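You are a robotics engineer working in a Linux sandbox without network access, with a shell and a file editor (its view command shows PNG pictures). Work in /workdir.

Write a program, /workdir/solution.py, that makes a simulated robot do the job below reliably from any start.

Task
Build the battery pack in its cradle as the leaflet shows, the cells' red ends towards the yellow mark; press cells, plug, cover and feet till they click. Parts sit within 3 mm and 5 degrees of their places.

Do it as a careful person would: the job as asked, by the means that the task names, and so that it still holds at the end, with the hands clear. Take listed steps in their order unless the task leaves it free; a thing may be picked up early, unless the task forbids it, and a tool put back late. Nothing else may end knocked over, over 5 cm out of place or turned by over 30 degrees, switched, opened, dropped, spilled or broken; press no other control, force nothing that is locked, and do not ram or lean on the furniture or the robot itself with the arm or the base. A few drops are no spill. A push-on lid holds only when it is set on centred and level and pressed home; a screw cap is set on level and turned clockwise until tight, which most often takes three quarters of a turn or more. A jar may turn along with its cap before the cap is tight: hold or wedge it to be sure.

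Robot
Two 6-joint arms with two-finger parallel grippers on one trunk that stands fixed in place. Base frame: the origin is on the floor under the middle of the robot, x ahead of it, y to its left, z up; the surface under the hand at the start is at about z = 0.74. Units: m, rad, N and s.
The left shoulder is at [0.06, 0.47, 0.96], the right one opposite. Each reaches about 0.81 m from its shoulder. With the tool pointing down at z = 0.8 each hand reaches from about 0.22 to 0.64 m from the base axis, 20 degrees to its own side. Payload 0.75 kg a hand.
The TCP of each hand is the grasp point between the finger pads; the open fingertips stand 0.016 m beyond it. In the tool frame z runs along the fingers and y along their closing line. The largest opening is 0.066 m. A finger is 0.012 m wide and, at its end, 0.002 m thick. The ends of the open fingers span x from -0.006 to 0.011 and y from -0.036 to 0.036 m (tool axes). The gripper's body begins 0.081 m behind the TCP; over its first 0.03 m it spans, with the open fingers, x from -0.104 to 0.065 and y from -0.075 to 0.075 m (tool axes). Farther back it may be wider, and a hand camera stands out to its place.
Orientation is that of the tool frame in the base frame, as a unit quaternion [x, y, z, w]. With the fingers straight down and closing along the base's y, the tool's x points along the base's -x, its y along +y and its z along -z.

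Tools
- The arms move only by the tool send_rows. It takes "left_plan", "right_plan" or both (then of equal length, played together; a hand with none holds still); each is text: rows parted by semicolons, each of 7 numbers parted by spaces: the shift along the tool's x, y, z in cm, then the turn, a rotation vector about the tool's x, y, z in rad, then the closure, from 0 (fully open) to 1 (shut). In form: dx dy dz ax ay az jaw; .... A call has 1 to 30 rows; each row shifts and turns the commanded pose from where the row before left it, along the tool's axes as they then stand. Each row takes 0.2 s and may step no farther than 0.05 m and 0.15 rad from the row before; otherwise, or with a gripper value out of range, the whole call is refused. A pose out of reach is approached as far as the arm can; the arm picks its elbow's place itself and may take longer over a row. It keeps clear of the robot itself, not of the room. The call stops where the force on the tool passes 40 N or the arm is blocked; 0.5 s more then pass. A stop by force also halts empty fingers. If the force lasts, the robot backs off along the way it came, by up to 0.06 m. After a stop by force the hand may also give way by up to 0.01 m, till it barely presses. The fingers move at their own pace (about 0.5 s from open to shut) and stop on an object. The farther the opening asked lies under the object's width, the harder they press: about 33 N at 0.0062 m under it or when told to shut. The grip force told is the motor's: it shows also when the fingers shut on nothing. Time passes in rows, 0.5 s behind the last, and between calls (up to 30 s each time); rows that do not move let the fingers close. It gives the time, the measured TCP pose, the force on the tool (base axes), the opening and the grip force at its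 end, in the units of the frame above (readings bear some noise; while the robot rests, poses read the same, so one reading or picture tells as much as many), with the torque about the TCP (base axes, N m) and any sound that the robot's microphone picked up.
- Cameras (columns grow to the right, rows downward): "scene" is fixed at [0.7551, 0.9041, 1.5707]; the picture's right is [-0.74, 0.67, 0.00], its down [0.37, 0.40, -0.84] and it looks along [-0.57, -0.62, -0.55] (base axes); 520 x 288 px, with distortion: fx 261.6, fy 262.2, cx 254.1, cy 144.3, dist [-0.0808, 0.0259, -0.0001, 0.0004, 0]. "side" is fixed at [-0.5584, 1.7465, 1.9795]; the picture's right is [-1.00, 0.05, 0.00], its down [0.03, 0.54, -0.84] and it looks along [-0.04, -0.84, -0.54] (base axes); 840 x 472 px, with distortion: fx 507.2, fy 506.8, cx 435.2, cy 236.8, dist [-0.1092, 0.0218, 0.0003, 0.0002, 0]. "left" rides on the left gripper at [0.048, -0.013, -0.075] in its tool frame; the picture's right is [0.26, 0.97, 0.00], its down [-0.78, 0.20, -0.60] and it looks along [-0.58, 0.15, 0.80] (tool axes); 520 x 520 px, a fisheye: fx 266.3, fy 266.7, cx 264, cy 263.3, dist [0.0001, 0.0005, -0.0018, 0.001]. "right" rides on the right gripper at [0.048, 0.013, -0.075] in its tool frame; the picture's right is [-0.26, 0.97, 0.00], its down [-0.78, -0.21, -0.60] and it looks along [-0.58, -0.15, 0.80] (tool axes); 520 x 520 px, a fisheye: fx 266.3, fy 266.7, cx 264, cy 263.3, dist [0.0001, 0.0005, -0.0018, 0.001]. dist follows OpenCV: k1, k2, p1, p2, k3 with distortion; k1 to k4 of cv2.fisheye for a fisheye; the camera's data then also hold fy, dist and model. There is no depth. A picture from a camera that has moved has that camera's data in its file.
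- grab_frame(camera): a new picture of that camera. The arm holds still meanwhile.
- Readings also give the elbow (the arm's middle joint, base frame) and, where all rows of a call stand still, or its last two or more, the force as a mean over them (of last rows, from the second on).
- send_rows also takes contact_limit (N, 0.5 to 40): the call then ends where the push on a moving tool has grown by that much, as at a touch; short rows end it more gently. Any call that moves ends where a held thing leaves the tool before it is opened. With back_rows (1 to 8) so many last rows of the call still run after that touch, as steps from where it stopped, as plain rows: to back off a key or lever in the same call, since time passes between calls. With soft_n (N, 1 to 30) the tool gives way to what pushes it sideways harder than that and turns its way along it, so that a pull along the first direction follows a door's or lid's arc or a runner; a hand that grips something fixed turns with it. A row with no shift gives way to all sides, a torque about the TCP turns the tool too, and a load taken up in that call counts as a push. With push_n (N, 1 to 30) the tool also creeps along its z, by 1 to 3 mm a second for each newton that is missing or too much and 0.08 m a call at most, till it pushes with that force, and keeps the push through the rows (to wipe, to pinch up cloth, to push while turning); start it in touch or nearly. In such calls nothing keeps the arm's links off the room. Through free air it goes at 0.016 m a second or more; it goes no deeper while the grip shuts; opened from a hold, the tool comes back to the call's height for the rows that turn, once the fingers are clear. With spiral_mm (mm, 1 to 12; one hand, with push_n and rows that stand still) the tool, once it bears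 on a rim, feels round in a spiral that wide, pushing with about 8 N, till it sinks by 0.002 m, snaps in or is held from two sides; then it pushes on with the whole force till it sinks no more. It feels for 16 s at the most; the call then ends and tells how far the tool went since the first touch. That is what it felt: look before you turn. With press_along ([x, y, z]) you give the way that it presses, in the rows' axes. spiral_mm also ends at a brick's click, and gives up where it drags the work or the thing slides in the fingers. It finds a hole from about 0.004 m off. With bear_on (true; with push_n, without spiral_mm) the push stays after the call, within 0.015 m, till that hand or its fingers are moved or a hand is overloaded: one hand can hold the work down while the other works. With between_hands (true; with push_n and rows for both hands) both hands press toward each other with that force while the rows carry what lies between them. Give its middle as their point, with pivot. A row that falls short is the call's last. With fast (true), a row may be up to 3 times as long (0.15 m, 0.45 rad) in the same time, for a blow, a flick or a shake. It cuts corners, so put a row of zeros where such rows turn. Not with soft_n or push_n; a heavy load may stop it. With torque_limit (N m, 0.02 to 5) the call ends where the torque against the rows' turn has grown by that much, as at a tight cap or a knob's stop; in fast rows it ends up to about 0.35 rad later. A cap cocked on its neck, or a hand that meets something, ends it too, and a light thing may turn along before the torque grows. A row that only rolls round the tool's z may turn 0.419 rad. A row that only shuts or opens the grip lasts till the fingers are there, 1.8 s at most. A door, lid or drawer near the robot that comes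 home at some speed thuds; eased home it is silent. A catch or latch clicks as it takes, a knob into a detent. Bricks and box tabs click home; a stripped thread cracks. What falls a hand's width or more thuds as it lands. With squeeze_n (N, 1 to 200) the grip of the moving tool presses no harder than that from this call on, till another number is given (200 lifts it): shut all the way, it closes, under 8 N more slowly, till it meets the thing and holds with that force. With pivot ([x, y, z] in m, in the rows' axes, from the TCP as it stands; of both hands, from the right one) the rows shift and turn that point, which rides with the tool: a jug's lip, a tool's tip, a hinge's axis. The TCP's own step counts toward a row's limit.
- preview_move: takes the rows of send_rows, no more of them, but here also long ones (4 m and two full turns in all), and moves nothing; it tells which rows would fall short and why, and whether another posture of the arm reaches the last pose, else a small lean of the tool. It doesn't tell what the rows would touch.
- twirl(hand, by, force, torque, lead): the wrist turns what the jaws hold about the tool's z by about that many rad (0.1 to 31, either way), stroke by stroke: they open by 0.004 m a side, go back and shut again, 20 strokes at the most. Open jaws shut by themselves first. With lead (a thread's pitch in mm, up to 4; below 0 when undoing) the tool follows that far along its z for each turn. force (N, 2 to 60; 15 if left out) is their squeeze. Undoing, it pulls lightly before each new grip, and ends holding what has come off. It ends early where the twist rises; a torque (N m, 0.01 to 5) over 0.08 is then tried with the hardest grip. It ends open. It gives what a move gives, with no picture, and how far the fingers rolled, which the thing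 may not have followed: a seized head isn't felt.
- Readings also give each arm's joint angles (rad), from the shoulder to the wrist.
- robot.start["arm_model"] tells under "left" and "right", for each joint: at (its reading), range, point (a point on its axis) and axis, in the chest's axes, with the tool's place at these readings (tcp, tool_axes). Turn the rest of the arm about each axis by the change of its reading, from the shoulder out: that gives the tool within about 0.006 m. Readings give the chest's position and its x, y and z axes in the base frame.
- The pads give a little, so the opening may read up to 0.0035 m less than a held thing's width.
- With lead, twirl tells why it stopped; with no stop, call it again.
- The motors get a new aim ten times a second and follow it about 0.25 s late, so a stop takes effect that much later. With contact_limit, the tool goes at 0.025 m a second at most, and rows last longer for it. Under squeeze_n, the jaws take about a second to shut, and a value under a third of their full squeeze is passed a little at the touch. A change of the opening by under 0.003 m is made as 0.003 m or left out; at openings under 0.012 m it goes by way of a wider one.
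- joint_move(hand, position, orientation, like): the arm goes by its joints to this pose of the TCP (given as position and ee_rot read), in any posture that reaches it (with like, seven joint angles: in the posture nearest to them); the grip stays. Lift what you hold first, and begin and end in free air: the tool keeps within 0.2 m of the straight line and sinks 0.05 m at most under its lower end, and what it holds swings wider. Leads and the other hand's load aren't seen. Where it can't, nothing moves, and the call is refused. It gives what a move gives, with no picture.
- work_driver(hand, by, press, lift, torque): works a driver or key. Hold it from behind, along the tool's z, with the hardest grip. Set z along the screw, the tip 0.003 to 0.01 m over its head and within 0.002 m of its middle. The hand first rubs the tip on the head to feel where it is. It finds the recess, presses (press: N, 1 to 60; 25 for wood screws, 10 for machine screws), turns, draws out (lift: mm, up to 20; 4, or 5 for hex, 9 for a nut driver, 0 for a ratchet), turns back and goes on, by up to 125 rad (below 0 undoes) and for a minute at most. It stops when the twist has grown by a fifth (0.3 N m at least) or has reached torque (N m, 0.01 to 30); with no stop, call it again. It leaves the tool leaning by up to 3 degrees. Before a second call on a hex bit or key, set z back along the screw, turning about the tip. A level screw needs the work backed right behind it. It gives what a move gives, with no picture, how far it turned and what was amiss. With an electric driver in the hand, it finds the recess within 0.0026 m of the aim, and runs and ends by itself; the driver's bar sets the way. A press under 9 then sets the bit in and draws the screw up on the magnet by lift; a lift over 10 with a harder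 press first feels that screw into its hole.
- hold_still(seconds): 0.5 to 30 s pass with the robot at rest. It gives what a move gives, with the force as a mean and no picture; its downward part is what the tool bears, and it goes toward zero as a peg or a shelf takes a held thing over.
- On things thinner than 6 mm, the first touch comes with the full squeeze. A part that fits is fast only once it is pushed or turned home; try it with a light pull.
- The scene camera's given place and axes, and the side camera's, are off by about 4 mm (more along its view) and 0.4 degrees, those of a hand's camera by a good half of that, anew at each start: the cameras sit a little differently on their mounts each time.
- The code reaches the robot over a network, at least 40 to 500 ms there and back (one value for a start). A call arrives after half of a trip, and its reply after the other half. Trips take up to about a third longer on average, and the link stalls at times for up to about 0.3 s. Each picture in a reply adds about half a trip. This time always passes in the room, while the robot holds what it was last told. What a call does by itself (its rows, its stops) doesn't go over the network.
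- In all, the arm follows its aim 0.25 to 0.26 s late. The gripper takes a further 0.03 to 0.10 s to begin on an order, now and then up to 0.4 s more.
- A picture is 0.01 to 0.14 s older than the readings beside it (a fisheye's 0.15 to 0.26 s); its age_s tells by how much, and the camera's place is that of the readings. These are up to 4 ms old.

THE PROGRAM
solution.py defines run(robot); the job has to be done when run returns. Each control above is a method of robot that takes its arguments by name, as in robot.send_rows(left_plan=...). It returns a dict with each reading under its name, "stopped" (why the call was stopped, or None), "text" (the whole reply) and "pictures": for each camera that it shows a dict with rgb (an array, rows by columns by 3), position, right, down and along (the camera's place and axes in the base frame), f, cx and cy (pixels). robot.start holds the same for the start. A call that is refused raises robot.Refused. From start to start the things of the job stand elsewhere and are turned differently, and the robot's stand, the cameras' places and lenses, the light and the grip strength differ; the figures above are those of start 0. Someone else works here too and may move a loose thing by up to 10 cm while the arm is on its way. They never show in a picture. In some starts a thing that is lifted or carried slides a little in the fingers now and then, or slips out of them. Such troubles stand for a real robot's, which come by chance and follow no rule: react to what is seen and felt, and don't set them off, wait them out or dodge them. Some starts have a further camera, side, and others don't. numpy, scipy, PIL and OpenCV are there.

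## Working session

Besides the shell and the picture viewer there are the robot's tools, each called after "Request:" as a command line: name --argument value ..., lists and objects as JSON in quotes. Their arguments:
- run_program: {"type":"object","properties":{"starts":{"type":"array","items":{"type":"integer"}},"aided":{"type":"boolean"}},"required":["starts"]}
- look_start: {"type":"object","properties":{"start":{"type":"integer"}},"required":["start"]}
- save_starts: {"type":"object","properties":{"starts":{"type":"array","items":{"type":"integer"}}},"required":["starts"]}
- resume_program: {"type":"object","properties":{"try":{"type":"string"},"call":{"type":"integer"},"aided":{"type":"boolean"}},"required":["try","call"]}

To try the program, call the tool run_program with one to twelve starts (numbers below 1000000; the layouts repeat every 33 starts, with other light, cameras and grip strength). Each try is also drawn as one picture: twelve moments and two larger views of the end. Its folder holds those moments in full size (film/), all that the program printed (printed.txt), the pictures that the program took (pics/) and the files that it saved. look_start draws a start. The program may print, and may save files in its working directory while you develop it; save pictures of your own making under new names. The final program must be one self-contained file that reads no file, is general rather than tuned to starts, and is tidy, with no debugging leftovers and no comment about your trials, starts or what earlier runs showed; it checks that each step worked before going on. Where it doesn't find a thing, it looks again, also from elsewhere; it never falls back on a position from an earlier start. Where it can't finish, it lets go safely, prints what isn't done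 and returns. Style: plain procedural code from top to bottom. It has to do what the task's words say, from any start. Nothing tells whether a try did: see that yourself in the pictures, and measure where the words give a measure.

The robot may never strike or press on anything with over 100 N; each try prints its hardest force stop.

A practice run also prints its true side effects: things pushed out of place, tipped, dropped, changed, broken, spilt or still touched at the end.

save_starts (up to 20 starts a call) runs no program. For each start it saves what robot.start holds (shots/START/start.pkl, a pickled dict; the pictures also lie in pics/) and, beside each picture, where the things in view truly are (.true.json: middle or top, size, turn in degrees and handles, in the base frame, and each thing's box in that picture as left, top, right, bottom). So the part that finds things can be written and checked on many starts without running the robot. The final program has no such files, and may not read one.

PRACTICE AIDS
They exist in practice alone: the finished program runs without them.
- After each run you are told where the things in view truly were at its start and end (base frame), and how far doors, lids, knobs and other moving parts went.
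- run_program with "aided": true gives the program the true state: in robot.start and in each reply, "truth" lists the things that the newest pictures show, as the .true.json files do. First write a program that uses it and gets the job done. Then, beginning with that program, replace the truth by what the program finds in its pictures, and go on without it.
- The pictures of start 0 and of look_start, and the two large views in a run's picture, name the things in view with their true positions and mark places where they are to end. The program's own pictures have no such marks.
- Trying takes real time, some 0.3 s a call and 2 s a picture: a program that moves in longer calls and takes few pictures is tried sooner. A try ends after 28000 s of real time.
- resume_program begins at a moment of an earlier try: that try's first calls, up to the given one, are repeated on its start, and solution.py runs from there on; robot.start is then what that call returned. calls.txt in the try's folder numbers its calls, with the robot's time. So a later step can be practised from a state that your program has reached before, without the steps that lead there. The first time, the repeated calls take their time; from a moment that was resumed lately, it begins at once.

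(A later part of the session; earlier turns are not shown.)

```bash
cd /workdir; wc -l src/*; cat build.sh
```

```text
  324 src/a_base.py
  276 src/b_see.py
  136 src/c_shapes.py
  172 src/d_calib.py
  294 src/e_find.py
  260 src/f_plan.py
  415 src/g_act.py
   84 src/z_run.py
 1961 total
#!/bin/bash
# usage: build.sh [dev-file ...]  -> solution.py
cd /workdir
cat src/[a-z]_*.py "$@" > solution.py
cat src/[a-z]_*.py > lib.py
python3 -m py_compile solution.py
```

```bash
cd /workdir; cat src/g_act.py
```

```text
# ---------------------------------------------------------------- moving about

def underside(kind):
    """Points along the lower and upper rims of a thing."""
    low, high = np.reshape(SOLIDS[kind][0], (3, 2)).T * MM
    return np.array([(x, y, z) for x in np.linspace(low[0], high[0], int((high[0] - low[0]) / 0.012) + 2)
                     for y in np.linspace(low[1], high[1], 3) for z in (low[2], high[2])])


def travel(hand, goal, held=None):
    """Goes to the pose, no higher than is needed to pass over everything; tells whether it got there."""
    points = np.vstack([finger_points(max(opening(hand), S['jaw'][hand])), BODY])
    if held:
        points = np.vstack([points, apply(held['grip'], underside(held['kind']))])
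    path = np.array([tool(hand)] + route(hand, tool(hand), goal, 0.015))
    heights = widened(np.maximum(height_map(held), np.clip(2 * S['strangers'], 0.012, 0.135)), 25)
    z = path[:, 2, 3] + np.clip(sinking(heights, path, points) + 0.018, 0, None)
    z = np.maximum.reduce([z, np.r_[z[1:], 0], np.r_[0, z[:-1]]])
    z = np.minimum(np.maximum.accumulate(z), np.maximum.accumulate(z[::-1])[::-1])
    raised = [pulled_in(hand, shift(z=height - M[2, 3]) @ M) for M, height in zip(path, z)]
    first, last = (raised[:1] * 2 * int(z[0] - path[0, 2, 3] > 0.004)), (raised[-1:] * int(z[-1] - goal[2, 3] > 0.004))
    return move(hand, *first, *raised[1:-1][::1 if held else 2], *last * 2, goal)


def carry(hand, goal, thing):
    """Travels with the thing, going higher if the arm is stopped; tells whether the fingers still hold it."""
    if not travel(hand, goal, thing) and holds(hand, thing):
        rise(hand, 0.04)
        travel(hand, goal, thing)
    return holds(hand, thing)


def settle(hand, goal, across, height, pace=0.012, free=True):
    """Moves straight to the pose and tries again while the tool misses it by more than across or height."""
    for _ in range(5):
        if not move(hand, goal, pace=pace, free=free):
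            return False
        miss = (tool(hand) - goal)[:3, 3]
        if np.hypot(miss[0], miss[1]) < across and abs(miss[2]) < height:
            break
    return True


def rise(hand, height):
    return move(hand, pulled_in(hand, shift(z=height) @ tool(hand)), pace=0.012, free=False)


def go_to_rest(hand):
    S['jaw'][hand] = WIDEST
    if np.linalg.norm(tool(hand)[:3, 3] - rest_pose(hand)[:3, 3]) > 0.03 and not travel(hand, rest_pose(hand)):
        rise(hand, 0.08)
        travel(hand, rest_pose(hand))


def look_around():
    """Finds all loose things anew."""
    for hand in HANDS:
        go_to_rest(hand)
    survey(overview())
    move_both({hand: [rest_pose(hand)] for hand in HANDS})


# ---------------------------------------------------------------- measuring from close by

def close_views(point, count):
    """Pictures of the point from near by and from different sides."""
    options = {hand: [view_pose(hand, point, distance, yaw * DEG, tilt) for distance in (0.16, 0.22) for yaw in range(0, 360, 30)
                      for tilt in (0, 16)] for hand in HANDS}
    options = {hand: [M for M in poses if in_reach(hand, M)] for hand, poses in options.items()}
    pictures, maps = [], terrain()
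    for _ in range(count):
        cost, hand, M = cheapest(options, maps, WIDEST)
        if cost > 8:
            break
        go_to_rest(OTHER[hand])
        S['jaw'][hand] = WIDEST
        travel(hand, M)
        pictures.append(look(hand))
        options = {hand: [other for other in options[hand] if np.linalg.norm(((other - M) @ mount(hand))[:2, 3]) > 0.05]}
    return pictures


def inspect(thing):
    """Finds a small thing anew from near by; tells whether it is there."""
    kind, point = thing['kind'], thing['pose'][:3, 3]
    pictures = close_views(point, 2)
    if pictures:
        S['things'] = [one for one in S['things'] if one is not thing]
        count = len(S['things'])
        find(pictures, kind, point[:2], (0.06, 0.06))
        return len(S['things']) > count
    return True


def search_closely(kind):
    """Looks from near by for things that the overview has not shown: where one was let go, and at the cradle."""
    points = list(apply(S['cradle'], [(0.06, 0, 0.01), (-0.06, 0, 0.01)]))
    for point in [S['let go at'][kind]] + points if kind in S['let go at'] else points:
        pictures = close_views(point, 2) if missing(kind) else []
        if pictures:
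            find(pictures, kind, point[:2], (0.15, 0.15))


def track(picture, thing):
    """Measures a resting thing anew; tells whether it is about where it was thought to be."""
    kind, boxes, start = thing['kind'], others(thing), thing['pose']
    height, lean = 0.0012, 0.03 if kind == 'cell' else 0.01
    if kind == 'foot' and start[2, 3] < TABLE + 0.003:  # its outline tells little about its height
        height, start = 0.0003, shift(z=TABLE - start[2, 3]) @ start
    result = refit([picture], kind, start, 0.002, height, lean, boxes)
    if result['share'] < 0.7:
        start = scan(picture, SHAPES[kind], start, 0.009, 10 * DEG, boxes)
        result = clearly_better(result, refit([picture], kind, start, 0.003, height, lean, boxes))
    if result['share'] < 0.6 and kind in MAY_LIE_HIGH:
        result = clearly_better(result, refit_askew([picture], kind, thing['pose'], boxes))
    if result['share'] < (0.4 if kind == 'foot' else 0.5) or result['count'] < 14:
        return False
    thing['pose'] = result['pose']
    return True


def squeezed(grip):
    """The pose in the tool frame that a thing takes when the fingers shut on it."""
    axis = np.abs(grip[1, :3]).argmax()
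    side = grip[:3, axis] * np.sign(grip[1, axis])
    turn = rot(np.cross(side, [0, 1, 0]))
    at_tips = apply(inv(grip), TIP.mean(0)) * (np.arange(3) != axis)
    return pose(turn @ grip[:3, :3], TIP.mean(0) - turn @ grip[:3, :3] @ at_tips)


def measure_grip(picture, thing):
    """Measures how the thing lies between the fingers; tells whether it is seen there."""
    kind, frame = thing['kind'], true_pose(picture['hand'], picture['tool'])
    closing = np.abs(thing['grip'][1, :3]) > 0.7
    usual = HELD_SHAPES.get(kind, [SHAPES[kind]])
    results = []
    for shapes, slide, turn, radii in ((usual + SHADED_SHAPES.get(kind, []), 0.0008, 1 * DEG, (5, 3, 2, 2)),
                                       (usual, 0.005, 8 * DEG, (16, 12, 9, 7, 5, 3, 2, 2))):
        spread = np.r_[np.where(closing, 0.0005, slide), np.where(closing, turn, 1 * DEG)]
        if kind == 'cell':
            spread[3] = 1e-5
        if kind == 'foot':  # its outline tells little about how deep it sits between the fingers, or how it leans
            spread[np.abs(thing['grip'][2, :3]).argmax()], spread[3:] = 0.0002, 0.5 * DEG
        fits = [fit([picture], shape, frame @ thing['grip'], spread, radii=radii) for shape in shapes]
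        results.append(max(fits, key=lambda result: result['count']))
    result = clearly_better(*results)
    if result['share'] < 0.45 or result['count'] < 10:
        return False
    thing['grip'] = inv(frame) @ result['pose']
    return True


def seat_frame(kind):
    """The frame in which the seats for that kind are given."""
    return known('cradle' if kind == 'shell' else 'shell')[0]['pose']


def measure_station(picture, kind, held=None):
    """Where this picture has that frame, or None if the shell is gone. It keeps track of the shell's play in the cradle."""
    cradle, = known('cradle')
    frame = true_pose(picture['hand'], picture['tool'])
    boxes = [bulk(dict(held, pose=frame @ held['grip']), 1.5 * MM)] if held else []
    boxes += others(held, cradle, *known('cover', True))
    pack = [bulk(thing, MM) for thing in known('shell', True) + known('cover', True)]
    good = lambda result: result['share'] > 0.45 and result['count'] > 25
    spread = np.array([0.0008] * 3 + [0.004] * 3)
    plate = fit([picture], cradle_shape, cradle['pose'], spread, boxes + pack, (5, 3, 2, 2))
    change = plate['pose'] @ inv(cradle['pose']) if good(plate) else np.eye(4)
    if kind == 'shell':
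        return change @ cradle['pose']
    start = change @ seat_frame(kind)
    result = fit([picture], SHAPES['closed pack' if known('cover', True) else 'shell'], start,
                 [0.0009, 0.0006, 0.0002, 0.001, 0.001, 0.004], boxes, (6, 4, 3, 2, 2))
    if not good(result):
        return None if result['share'] < 0.2 and result['in view'] > 30 and not known('cover', True) else start
    sure = good(plate) * (1 - np.diag(np.linalg.inv(plate['info'] + np.diag(spread ** -2))) / spread ** 2)
    x, y, _, _, _, turn = untwist(inv(start) @ result['pose']) * sure
    known('shell')[0]['pose'] = seat_frame(kind) @ lying(x, y, 0, turn)
    follow_shell()
    return result['pose']


def relative_to_seat(kind, place, X):
    """The pose X in the frame of a seat at that place, for a symmetric thing the nearer way round."""
    return max((inv(one) @ X for one in variants(kind, place, (0,), True)), key=lambda offset: offset[0, 0])


def offset_from_seat(picture, thing, seat):
    """The thing's pose relative to its seat, or None if it is not seen near there."""
    kind = thing['kind']
    station = measure_station(picture, kind)
    if station is None:
        return None
    start = station @ (seat if kind == 'board' else inv(seat_frame(kind)) @ thing['pose'])
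    height, lean = (0.0007, 0.02) if kind in ('foot', 'board') else (0.003, 0.05)
    result = refit([picture], kind, upright(start) if kind == 'cell' else start, 0.003, height, lean, others(thing, *known('cradle')))
    if result['share'] < 0.4 or result['count'] < 12:
        return None
    return relative_to_seat(kind, station @ seat, result['pose'])


# ---------------------------------------------------------------- taking and putting

def holds(hand, thing):
    width = thickness(thing['kind'], inv(thing['grip']))
    return not S['slipped'] and width - 0.005 < opening(hand) < width + 0.004


def let_go(hand, thing):
    if thing['kind'] in ('foot', 'plug') and holds(hand, thing):  # the arm would spring back and pull it out
        push(hand, np.array([0, 0, -1.0]), 1)
    elif thing['kind'] != 'board':
        relax(hand)
    thing['pose'] = tool(hand) @ thing['grip']
    S['let go at'][thing['kind']] = np.r_[thing['pose'][:2, 3], CRADLE_TOP]
    set_jaw(hand, thickness(thing['kind'], inv(thing['grip'])) + 0.004)
    rise(hand, 0.02)
    S['jaw'][hand] = WIDEST
    rise(hand, 0.025)


def take(plan):
    """Picks the thing up as planned; tells whether the hand holds it."""
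    hand, thing, G = plan['hand'], plan['thing'], plan['grasp']
    kind, planned = thing['kind'], thing['pose']
    in_thing = inv(planned) @ plan['from'] @ G
    go_to_rest(OTHER[hand])
    S['jaw'][hand] = WIDEST
    there = travel(hand, shift(z=0.06) @ planned @ in_thing)
    for height in (0.03, 0.018):
        if not there or not track(look(hand), thing):
            return start_over(hand, planned @ in_thing)
        miss = untwist(inv(planned) @ thing['pose'])
        if np.linalg.norm(miss[:3]) > 0.01 or np.linalg.norm(miss[3:]) > 12 * DEG:
            return False
        goal = thing['pose'] @ in_thing
        if height < 0.02:
            S['jaw'][hand] = min(thickness(kind, G) + LEEWAY, WIDEST)
        there = settle(hand, shift(z=height) @ goal, 0.0013 if height < 0.02 else 0.01, 0.01)
    if not there or not settle(hand, goal, 0.003, 0.0013, 0.006, False):
        return start_over(hand, goal)
    if kind == 'cell' and abs(goal[2, 1]) > 0.34:  # the lower finger has to stay on the bench while it closes
        push(hand, np.array([0, 0, -2.0]), 2, 0.002)
        set_jaw(hand, 0.023)
        push(hand, np.array([0, 0, -2.0]), 2, 0.002)
    set_jaw(hand, 0)
    at_pick, S['slipped'] = tool(hand), False
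    thing['grip'] = squeezed(inv(at_pick) @ goal @ inv(G))
    if holds(hand, thing) and rise(hand, 0.03):
        if measure_grip(look(hand), thing) or kind == 'foot':  # a foot may not stand out against the bench
            return True
        move(hand, at_pick, pace=0.007, free=False)
    let_go(hand, thing)
    return start_over(hand, goal)


def start_over(hand, grasp_pose):
    """Notes that a grasp has failed and looks at everything again."""
    S['failed'].append((hand, grasp_pose))
    rise(hand, 0.03)
    look_around()
    return False


def set_down(plan):
    """Puts the held thing on a free spot of the bench."""
    hand, thing = plan['hand'], plan['thing']
    goal = lambda height: shift(z=height) @ plan['to'] @ inv(thing['grip'])
    if carry(hand, goal(0.025), thing):
        measure_grip(look(hand), thing)
        move(hand, goal(0.008))
        move(hand, goal(0), pace=0.004, free=False)
        push(hand, np.array([0, 0, -2.0]), 2, 0.001)
    let_go(hand, thing)
    thing['pose'] = plan['rest']
    if S['slipped'] or not track(look(hand), thing) and thing['kind'] != 'plug':
        look_around()


# How high over its seat a thing is still free, where it begins to bear, under which height it is
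# surely past the seat's rim, and under which it is as good as home.
MOUTH = {'shell': 0.011, 'cell': 0.016, 'board': 0.015, 'plug': 0.009, 'cover': 0.012, 'foot': 0.008}
BEARS = {'shell': 0.0, 'cell': 0.004, 'board': 0.002, 'plug': 0.002, 'cover': 0.003, 'foot': 0.002}
ENTERED = {'shell': 0.0022, 'cell': 0.008, 'board': 0.0055, 'plug': 0.0045, 'cover': 0.0034, 'foot': 0.0028}
HOME = {'shell': 0.0012, 'cell': 0.003, 'board': 0.0055, 'plug': 0.003, 'cover': 0.0025, 'foot': 0.0012}
TOP = {'cell': 9, 'plug': 10, 'cover': 16, 'foot': 12}  # mm over its origin; only these kinds click


def press(hand, forces, clicks):
    """Bears down with each force in turn, till more than so many clicks have been heard."""
    for force in forces:
        if S['clicks'] > clicks or push(hand, np.array([0, 0, -force]), 3, 0.0015)['stopped']:
            break


def press_with_fingertips(thing, place):
    """Presses on the top of a thing that lies loose in its seat; tells whether it is home."""
    kind, clicks, heights = thing['kind'], S['clicks'], []
    for along in {'cover': (0, -45, 45), 'cell': (0, -12, 12)}.get(kind, (0, 0)):
        poses = grasps((0, 180) if kind == 'cell' else (0, 90, 180, 270), PITCHES, (along,), TOP[kind] + 5, 0.7 * MM)
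        cost, hand, goal = cheapest(dict.fromkeys(HANDS, list(place @ np.array(poses))), terrain(thing), 0)
        if cost > 10:
            continue
        go_to_rest(OTHER[hand])
        S['jaw'][hand] = 0
        if travel(hand, shift(z=0.02) @ goal) and settle(hand, shift(z=0.004) @ goal, 0.001, 0.003):
            move(hand, shift(z=-0.002) @ goal, pace=0.003, free=False)
            press(hand, (4, 10, 16) if kind == 'cell' else (4, 10, 16, 21), clicks)
            heights.append(tool(hand)[2, 3] - goal[2, 3] + 0.005)
            relax(hand)
        rise(hand, 0.03)
        if S['clicks'] > clicks:
            return True
    return max(np.abs(heights), default=1) < 0.002


def lower_into_seat(hand, thing, seat):
    """Brings the held thing down into the seat and presses it; tells whether it has gone in."""
    kind, clicks = thing['kind'], S['clicks']
    goal = lambda height: shift(z=height) @ place @ inv(thing['grip'])
    offset = lambda: (tool(hand) @ thing['grip'] - place)[:3, 3]
    within = lambda height, across: S['clicks'] > clicks or offset()[2] < height and np.hypot(*offset()[:2]) < across
    for height, across in ((MOUTH[kind] + 0.003, 0.003), (MOUTH[kind], 0.0008)):
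        picture = look(hand)
        measure_grip(picture, thing)
        station = measure_station(picture, kind, thing)
        if station is None:
            return False
        place = station @ seat
        settle(hand, goal(height), across, 0.003)
        if not holds(hand, thing):
            return False
    move(hand, goal(BEARS[kind]), pace=0.003, free=False)
    for last in (False, True):
        press(hand, (3, 8), clicks)
        if kind in TOP and offset()[2] < ENTERED[kind]:
            press(hand, (14, 20), clicks)
        if last or within(HOME[kind], 0.0016 if kind == 'shell' else 0.003) or not holds(hand, thing):
            break
        feel_round(hand)
    entered = within((HOME if kind == 'foot' else ENTERED)[kind], 0.003)
    if entered and kind == 'board':  # it drops the last bit in its guides, as the fingers cannot open between the cells
        relax(hand)
        settle(hand, goal(0.0058), 0.003, 0.0016, free=False)
        entered = offset()[2] < 0.0085
    if not entered:
        relax(hand)
        rise(hand, max(MOUTH[kind] + 0.004 - offset()[2], 0))
    return entered


def lies_in_seat(kind, offset, across):
    """Whether a thing at that offset from its seat needs no more than a press."""
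    return (np.abs(offset[:2, 3]).max() < across and abs(yaw_of(offset)) < 5 * DEG
            and offset[2, 3] < {'shell': 0.0025, 'cover': 0.0045, 'cell': 0.0065}.get(kind, 0.01)
            and (kind != 'cell' or abs(offset[2, 0]) < 3.5 * DEG))


def mark_placed(thing, seat):
    thing.update(seat=seat, placed=True)
    follow_shell()


def press_home(picture, thing, seat):
    """Presses the thing home if the picture shows it lying in the seat; tells whether it is seen at all."""
    kind = thing['kind']
    offset = offset_from_seat(picture, thing, seat)
    thing['checked'] = True
    if offset is None:
        return False
    thing['pose'] = seat_frame(kind) @ seat @ offset
    if lies_in_seat(kind, offset, 0.004 if kind in ('cell', 'cover') else 0.0027):
        if kind == 'shell':
            thing['pose'] = seat_frame(kind) @ seat @ lying(*offset[:2, 3], 0, yaw_of(offset))
        if kind not in TOP or press_with_fingertips(thing, seat_frame(kind) @ seat):
            mark_placed(thing, seat)
    return True


def put_in(plan, seat):
    """Brings the held thing into its seat, presses it home and checks the result."""
    hand, thing = plan['hand'], plan['thing']
    kind, clicks, entered = thing['kind'], S['clicks'], False
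    as_held = inv(seat_frame(kind)) @ plan['to']
    carry(hand, shift(z=MOUTH[kind] + 0.018) @ plan['to'] @ inv(thing['grip']), thing)
    for _ in range(8 if kind == 'board' else 4):
        entered = entered or holds(hand, thing) and lower_into_seat(hand, thing, as_held)
    if not entered and holds(hand, thing):
        set_down(dict(plan, to=plan['from'], rest=thing['pose']))
    else:
        let_go(hand, thing)
    if not entered:
        return look_around()
    if kind == 'shell':
        move(hand, view_pose(hand, plan['to'][:3, 3], 0.17, yaw_of(plan['to']) + np.pi / 2 * SIDE[hand]))
    picture = look(hand)
    if kind in TOP and S['clicks'] > clicks:
        mark_placed(thing, seat)
        seen = measure_station(picture, kind) is not None
    else:
        seen = press_home(picture, thing, seat)
    if not seen:
        look_around()


def fill_from_near(kind, seat):
    """Presses home a thing that has fallen into the seat; tells whether the seat is filled."""
    for thing in known(kind, False):
        if not thing.get('checked') and lies_in_seat(kind, relative_to_seat(kind, seat_frame(kind) @ seat, thing['pose']), 0.006):
            for picture in close_views(thing['pose'][:3, 3], 1):
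                press_home(picture, thing, seat)
            return thing['placed']
    return False
```

```bash
cd /workdir; cat src/z_run.py src/a_base.py
```

```text
# ---------------------------------------------------------------- the job

def begin(robot):
    S.clear()
    S.update(robot=robot, reading=dict(robot.start), sightings={}, failed=[], clicks=0, slipped=False, goal={}, marks={})
    for key in ('offsets', 'mount'):
        S[key] = {hand: np.zeros(6) for hand in HANDS}
    S['let go at'] = {}
    S['aim'] = {hand: read_pose(hand) for hand in HANDS}
    S['band'] = {hand: BAND.copy() for hand in HANDS}
    S['jaw'] = {hand: WIDEST for hand in HANDS}
    for hand in HANDS:
        anchor(hand)


def get_ready():
    """Calibrates the arms and finds the things; tells whether the cradle was found."""
    pictures = overview()
    if not find_cradle(pictures):
        return False
    S['things'] = [{'kind': 'cradle', 'pose': S['cradle'], 'placed': True}]
    survey(pictures)
    return True


def clear_cradle():
    """Parks the cells that lie on the cradle, and those that the pack would put out of reach."""
    far = lambda cell: min(np.linalg.norm((cell['pose'][:3, 3] - shoulder(hand))[:2]) for hand in HANDS) > 0.69
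    for _ in range(10):
        cells = [cell for cell in known('cell', False) if in_the_way(cell)] or [cell for cell in known('cell', False) if far(cell)]
        if not cells:
            return True
        plan = plan_seating(cells, [seat_frame('shell') @ SHELL_SEAT @ FAR_ROW[1]], park=True)
        if np.isfinite(plan['cost']) and take(plan):
            set_down(plan)
    return False


def bring(kind, seats):
    """Makes one move that brings a thing of that kind towards one of the seats; tells whether it found one."""
    if not known(kind, False) or kind == 'plug' and not inspect(known(kind)[0]):
        return False
    loose = known(kind, False)
    plan = plan_seating([thing for thing in loose if in_the_way(thing)] or loose, [seat_frame(kind) @ seat for seat in seats])
    if np.isfinite(plan['cost']) and take(plan):
        if plan['spot']:
            set_down(plan)
        else:
            put_in(plan, seats[plan['seat']])
    return np.isfinite(plan['cost'])


def install(kind, seats):
    """Fills all the seats with things of that kind; tells whether that has worked."""
    searches = 0
    for _ in range(2 * len(seats) + 11):
        if kind != 'shell' and not install('shell', [SHELL_SEAT]):
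            return False
        free = [seat for seat in seats if not any(thing['seat'] is seat for thing in known(kind, True))]
        if not free:
            return True
        if missing(kind) and (searches < 3 or not known(kind, False)):
            searches += 1
            search_closely(kind)
        if not any(fill_from_near(kind, seat) for seat in free) and not bring(kind, free):
            look_around()
    return False


def run(robot):
    begin(robot)
    if not get_ready():
        print('Nothing is done: the cradle was not found.')
        return
    clear_cradle()
    for kind, seats in (('shell', [SHELL_SEAT]), ('cell', FAR_ROW), ('cell', NEAR_ROW), ('board', [BOARD_SEAT]),
                        ('plug', [PLUG_SEAT]), ('cover', [COVER_SEAT]), ('foot', FOOT_SEATS)):
        if not install(kind, seats):
            print('Not done: the', kind, 'and what comes after it.')
            break
    for hand in HANDS:
        go_to_rest(hand)
"""Builds the battery pack: shell, six cells, board, plug, cover and two feet, in the leaflet's order.

The arms calibrate themselves on the cradle. Every part is then found in the hand cameras, measured
again in the fingers, brought over its seat, pressed home and checked in a last picture.
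Poses are 4 x 4 matrices; lengths are in metres unless a name or comment says otherwise.
"""
import cv2
import numpy as np
from scipy.spatial.transform import Rotation

HANDS = ('left', 'right')
SIDE = {'left': 1, 'right': -1}
OTHER = {'left': 'right', 'right': 'left'}
MM = 0.001
DEG = np.pi / 180
TABLE = 0.74
WIDEST = 0.066

S = {}  # everything that the program knows; filled by run()


# ---------------------------------------------------------------- poses

def rx(a):
    return np.array([[1, 0, 0], [0, np.cos(a), -np.sin(a)], [0, np.sin(a), np.cos(a)]])


def ry(a):
    return np.array([[np.cos(a), 0, np.sin(a)], [0, 1, 0], [-np.sin(a), 0, np.cos(a)]])


def rz(a):
    return np.array([[np.cos(a), -np.sin(a), 0], [np.sin(a), np.cos(a), 0], [0, 0, 1]])


def rot(vector):
    return cv2.Rodrigues(np.array(vector, float))[0]


def rotvec(R):
    return Rotation.from_matrix(R).as_rotvec()


def pose(R=np.eye(3), p=(0, 0, 0)):
    M = np.eye(4)
    M[:3, :3], M[:3, 3] = R, p
    return M


def shift(x=0.0, y=0.0, z=0.0):
    return pose(p=(x, y, z))


def inv(M):
    return pose(M[:3, :3].T, -M[:3, :3].T @ M[:3, 3])


def apply(M, points):
    return np.asarray(points, float) @ M[:3, :3].T + M[:3, 3]


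def twist(x):
    return pose(rot(x[3:]), x[:3])


def untwist(M):
    return np.r_[M[:3, 3], rotvec(M[:3, :3])]


def yaw_of(M):
    return np.arctan2(M[1, 0], M[0, 0])


def wrap(a):
    return (a + np.pi) % (2 * np.pi) - np.pi


def unit(v):
    return v / (np.linalg.norm(v, axis=-1, keepdims=True) + 1e-12)


def orthonormal(R):
    u, _, v = np.linalg.svd(R)
    return u @ v


def lying(x, y, z, yaw):
    return pose(rz(yaw), (x, y, z))


# ---------------------------------------------------------------- the arms

DOWN = np.diag([-1.0, 1.0, -1.0])
FLANGE = ry(-np.pi / 2) @ DOWN
UPPER_ARM, ELBOW_BEND, FOREARM, HAND_LENGTH = 0.30585, 0.19595, 0.3, 0.1998
REACH = 0.602  # shoulder to wrist, with the elbow still a little bent
SHOULDER_STOP = 1.22
# Friction holds a joint while its aim leads it by something between these two angles.
BAND = np.array([[-2.7, -46, -12, -2.7, -6, -3], [2.7, -5, 2.5, 2.7, 1, 3]]) * 1e-3
SAG = np.array([-0.08, -0.035])  # how these change for the shoulder, per m that the wrist is farther out than 0.5 m
STIFFNESS = np.array([80.0, 210.0, 260.0, 60.0, 80.0, 30.0])  # N m per rad


def shoulder(hand):
    return np.array([0.06, 0.47 * SIDE[hand], 0.96])


def forward(hand, q):
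    """Tool pose and Jacobian at the six joint angles q."""
    base = shoulder(hand)
    A = rz(q[0])
    elbow = base + (A @ ry(q[1] + ELBOW_BEND))[:, 2] * UPPER_ARM
    B = A @ ry(q[1] + q[2] - np.pi / 2)
    wrist = elbow + B[:, 0] * FOREARM
    C = B @ rx(q[3])
    D = C @ ry(q[4])
    R = D @ rx(q[5]) @ FLANGE
    p = wrist + R[:, 2] * HAND_LENGTH
    axes = np.array([A[:, 2], A[:, 1], A[:, 1], B[:, 0], C[:, 1], D[:, 0]])
    arms = p - np.array([base, base, elbow, wrist, wrist, wrist])
    return pose(R, p), np.hstack([np.cross(axes, arms), axes]).T


def wrist_of(hand, poses):
    return poses[..., :3, 3] - poses[..., :3, 2] * HAND_LENGTH - shoulder(hand)


def joints(hand, M):
    """Joint angles for a tool pose, with the elbow up."""
    w = wrist_of(hand, M)
    bend = np.arccos(np.clip((w @ w - UPPER_ARM ** 2 - FOREARM ** 2) / (2 * UPPER_ARM * FOREARM), -1, 1))
    lean = np.arctan2(np.hypot(w[0], w[1]), w[2])
    lean -= np.arctan2(FOREARM * np.sin(bend), UPPER_ARM + FOREARM * np.cos(bend))
    q = [np.arctan2(w[1], w[0]), lean - ELBOW_BEND, bend + ELBOW_BEND]
    W = (rz(q[0]) @ ry(q[1] + q[2] - np.pi / 2)).T @ M[:3, :3] @ FLANGE.T
    return np.array(q + [np.arctan2(W[1, 0], -W[2, 0]), np.arccos(np.clip(W[0, 0], -1, 1)),
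                         np.arctan2(W[0, 1], W[0, 2])])


def read_pose(hand):
    reading = S['reading']
    return pose(Rotation.from_quat(reading[hand + '_ee_rot']).as_matrix(), reading[hand + '_position'])


def true_pose(hand, as_read):
    return forward(hand, joints(hand, as_read) + S['offsets'][hand])[0]


def tool(hand):
    """Where the tool truly is."""
    return true_pose(hand, read_pose(hand))


def opening(hand):
    return S['reading'][hand + '_gripper_width']


def slack(hand, poses):
    """How much farther out the wrist could go before the arm is stretched or the shoulder nears its stop."""
    x, y, z = np.moveaxis(wrist_of(hand, poses), -1, 0)
    lean = SHOULDER_STOP - 0.02 + ELBOW_BEND + S['offsets'][hand][1]
    drop = np.clip(UPPER_ARM * np.cos(lean) - z, 0, FOREARM)
    return np.minimum(np.sqrt(np.maximum(REACH ** 2 - z ** 2, 0.01)),
                      UPPER_ARM * np.sin(lean) + np.sqrt(FOREARM ** 2 - drop ** 2)) - np.hypot(x, y)


def in_reach(hand, M):
    q = joints(hand, M)
    return slack(hand, M) > 0.017 and abs(q[3]) < 1.3 and 0.3 < q[4] < 2.1 and abs(q[5]) < 2.88 and q[2] < 2.6


def pulled_in(hand, M, margin=0.002):
    """The pose, drawn towards the shoulder as far as is needed to leave that much slack."""
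    return shift(*unit(wrist_of(hand, M)[:2]) * min(slack(hand, M) - margin, 0)) @ M


def read_joints(hand):
    return joints(hand, read_pose(hand))


def call(control, **arguments):
    """Calls one of the robot's controls, keeps its readings and counts the clicks. A refusal counts as a stop."""
    try:
        reply = control(**arguments)
    except S['robot'].Refused as reason:
        return {'stopped': f'refused: {reason}'}
    S['reading'].update(reply)
    heard = ' '.join(line for line in reply.get('text', '').split('\n') if line.startswith('heard'))
    S['clicks'] += heard.count('snap') + heard.count('click') - heard.count('pop')  # a pop is a catch that has let go
    return reply


def send(paths, **options):
    """Plays the aims in paths (hand: list of poses); returns the last reply."""
    steps = {}
    for hand, path in paths.items():
        steps[hand] = []
        for aim in path:
            step = untwist(inv(S['aim'][hand]) @ aim)
            count = int(max(np.linalg.norm(step[:3]) / 0.049, np.linalg.norm(step[3:]) / 0.147)) + 1
            parts = [twist(step * i / count) for i in range(count + 1)]
            steps[hand] += [untwist(inv(a) @ b) for a, b in zip(parts, parts[1:])]
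            S['aim'][hand] = aim
    count = max(len(rows) for rows in steps.values())
    for first in range(0, count, 30):
        plans = {}
        for hand, rows in steps.items():
            rows = (rows + [np.zeros(6)] * (count - len(rows)))[first:first + 30]
            plans[hand + '_plan'] = '; '.join(
                ' '.join('%.5f' % v for v in [*row[:3] * 100, *row[3:], 1 - S['jaw'][hand] / WIDEST]) for row in rows)
        reply = call(S['robot'].send_rows, **plans, **options)
        if reply['stopped']:
            S['slipped'] |= 'left the tool' in reply['stopped']
            S['aim'].update({hand: read_pose(hand) for hand in paths})
            break
    return reply


def route(hand, start, end, pace):
    """Poses from start to end along a line, turning the way that the wrist's roll allows."""
    turn = joints(hand, end) - joints(hand, start)
    spin = Rotation.from_matrix(end[:3, :3] @ start[:3, :3].T).as_quat()
    spin = turn[0] - turn[5] + wrap(2 * np.arctan2(spin[2], spin[3]) - turn[0] + turn[5])
    tilt = rotvec(start[:3, :3].T @ rz(-spin) @ end[:3, :3])
    line = end[:3, 3] - start[:3, 3]
    count = int(max(np.linalg.norm(line) / pace, (abs(spin) + np.linalg.norm(tilt)) / 0.13)) + 1
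    margin = np.clip(min(slack(hand, start), slack(hand, end)), -0.001, 0.006)
    return [pulled_in(hand, pose(rz(spin * t) @ start[:3, :3] @ rot(tilt * t), start[:3, 3] + line * t), margin)
            for t in np.arange(1, count + 1) / count]


def band_at(hand, q):
    band = S['band'][hand].copy()
    band[:, 1] += SAG * (UPPER_ARM * np.sin(q[1] + ELBOW_BEND) + FOREARM * np.sin(q[1] + q[2]) - 0.5)
    return band


def aim_for(hand, q, lead):
    """The aim under which the joints come to rest at q; lead is 1 for a rising joint, -1 for a falling one."""
    low, high = band_at(hand, q)
    q = q + (low + high) / 2 + lead * (high - low) / 2
    q[1], q[2] = min(q[1], SHOULDER_STOP - 0.008), max(q[2], ELBOW_BEND + 0.1)
    return forward(hand, q)[0]


def aims(hand, targets, pace):
    """The aims that bring the tool through the true poses in targets, with friction allowed for."""
    now, here = read_joints(hand), tool(hand)
    low, high = band_at(hand, now)
    lead = np.clip((2 * (joints(hand, S['aim'][hand]) - now) - low - high) / (high - low), -1, 1)
    path = []
    for target in targets:
        for M in route(hand, here, target, pace):
            goal = joints(hand, M) - S['offsets'][hand]
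            before, lead = lead, np.clip(lead + (goal - now) / 0.0015, -1, 1)
            if abs(lead[1] - before[1]) > 0.7:
                path.append(aim_for(hand, now, lead))
            path.append(aim_for(hand, goal, lead))
            now, here = goal, M
    S['goal'][hand] = now, lead
    return path + path[-1:]


def learn_friction(hand):
    """Shifts the friction band by part of what the last move in free air has missed."""
    goal, lead = S['goal'][hand]
    miss = np.clip(goal - read_joints(hand), -0.015, 0.015)
    band = S['band'][hand] + 0.45 * miss
    band[:, 1] += 0.35 * miss[1] * lead[1] * np.array([-1, 1])
    S['band'][hand] = np.clip(band, BAND - 0.03, BAND + 0.03)
    S['band'][hand][0, 1] = min(S['band'][hand][0, 1], S['band'][hand][1, 1] - 0.02)


def move(hand, *targets, pace=0.035, free=True):
    """Moves the tool through the poses; tells whether it was not stopped. Free means that it should touch nothing."""
    if send({hand: aims(hand, targets, pace)})['stopped']:
        return False
    if free and np.linalg.norm((forward(hand, S['goal'][hand][0])[0] - read_pose(hand))[:3, 3]) > 0.022:
        anchor(hand)
        return not send({hand: aims(hand, targets[-1:], pace)})['stopped']
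    if free:
        learn_friction(hand)
    return True


def move_both(targets):
    if not send({hand: aims(hand, targets[hand], 0.035) for hand in HANDS})['stopped']:
        for hand in HANDS:
            learn_friction(hand)


def push(hand, force, rows=4, sink=0.0):
    """Bears on what lies under the tool with a force (base axes), rising over some rows."""
    q = read_joints(hand)
    J = forward(hand, q + S['offsets'][hand])[1]
    way = np.linalg.solve(J, np.r_[unit(np.array(force, float)), 0, 0, 0])
    load = J[:3].T @ force / STIFFNESS + way * sink
    path = [aim_for(hand, q + load * i / rows, np.tanh(way * 2)) for i in range(1, rows + 1)]
    return send({hand: path + path[-1:]})


def feel_round(hand):
    """Bears down and feels round in a spiral, till what the tool holds sinks in."""
    down = S['aim'][hand][:3, :3].T @ [0, 0, -1]
    send({hand: [S['aim'][hand]] * 2}, push_n=10, spiral_mm=3, press_along=down.tolist())
    anchor(hand)


def relax(hand):
    """Takes the load off the joints without moving them."""
    return send({hand: [aim_for(hand, read_joints(hand), np.zeros(6))]})


def set_jaw(hand, width, **options):
    S['jaw'][hand] = float(np.clip(width, 0, WIDEST))
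    return send({hand: [S['aim'][hand]] * 2}, **options)


def anchor(hand):
    """Gives the arm a known aim that holds it where it stands; an arm that falls short or seeks drops its aim."""
    M = aim_for(hand, read_joints(hand), np.zeros(6))
    reply = call(S['robot'].joint_move, hand=hand, position=M[:3, 3].tolist(),
                 orientation=Rotation.from_matrix(M[:3, :3]).as_quat().tolist())
    S['aim'][hand] = read_pose(hand) if reply['stopped'] else M
```

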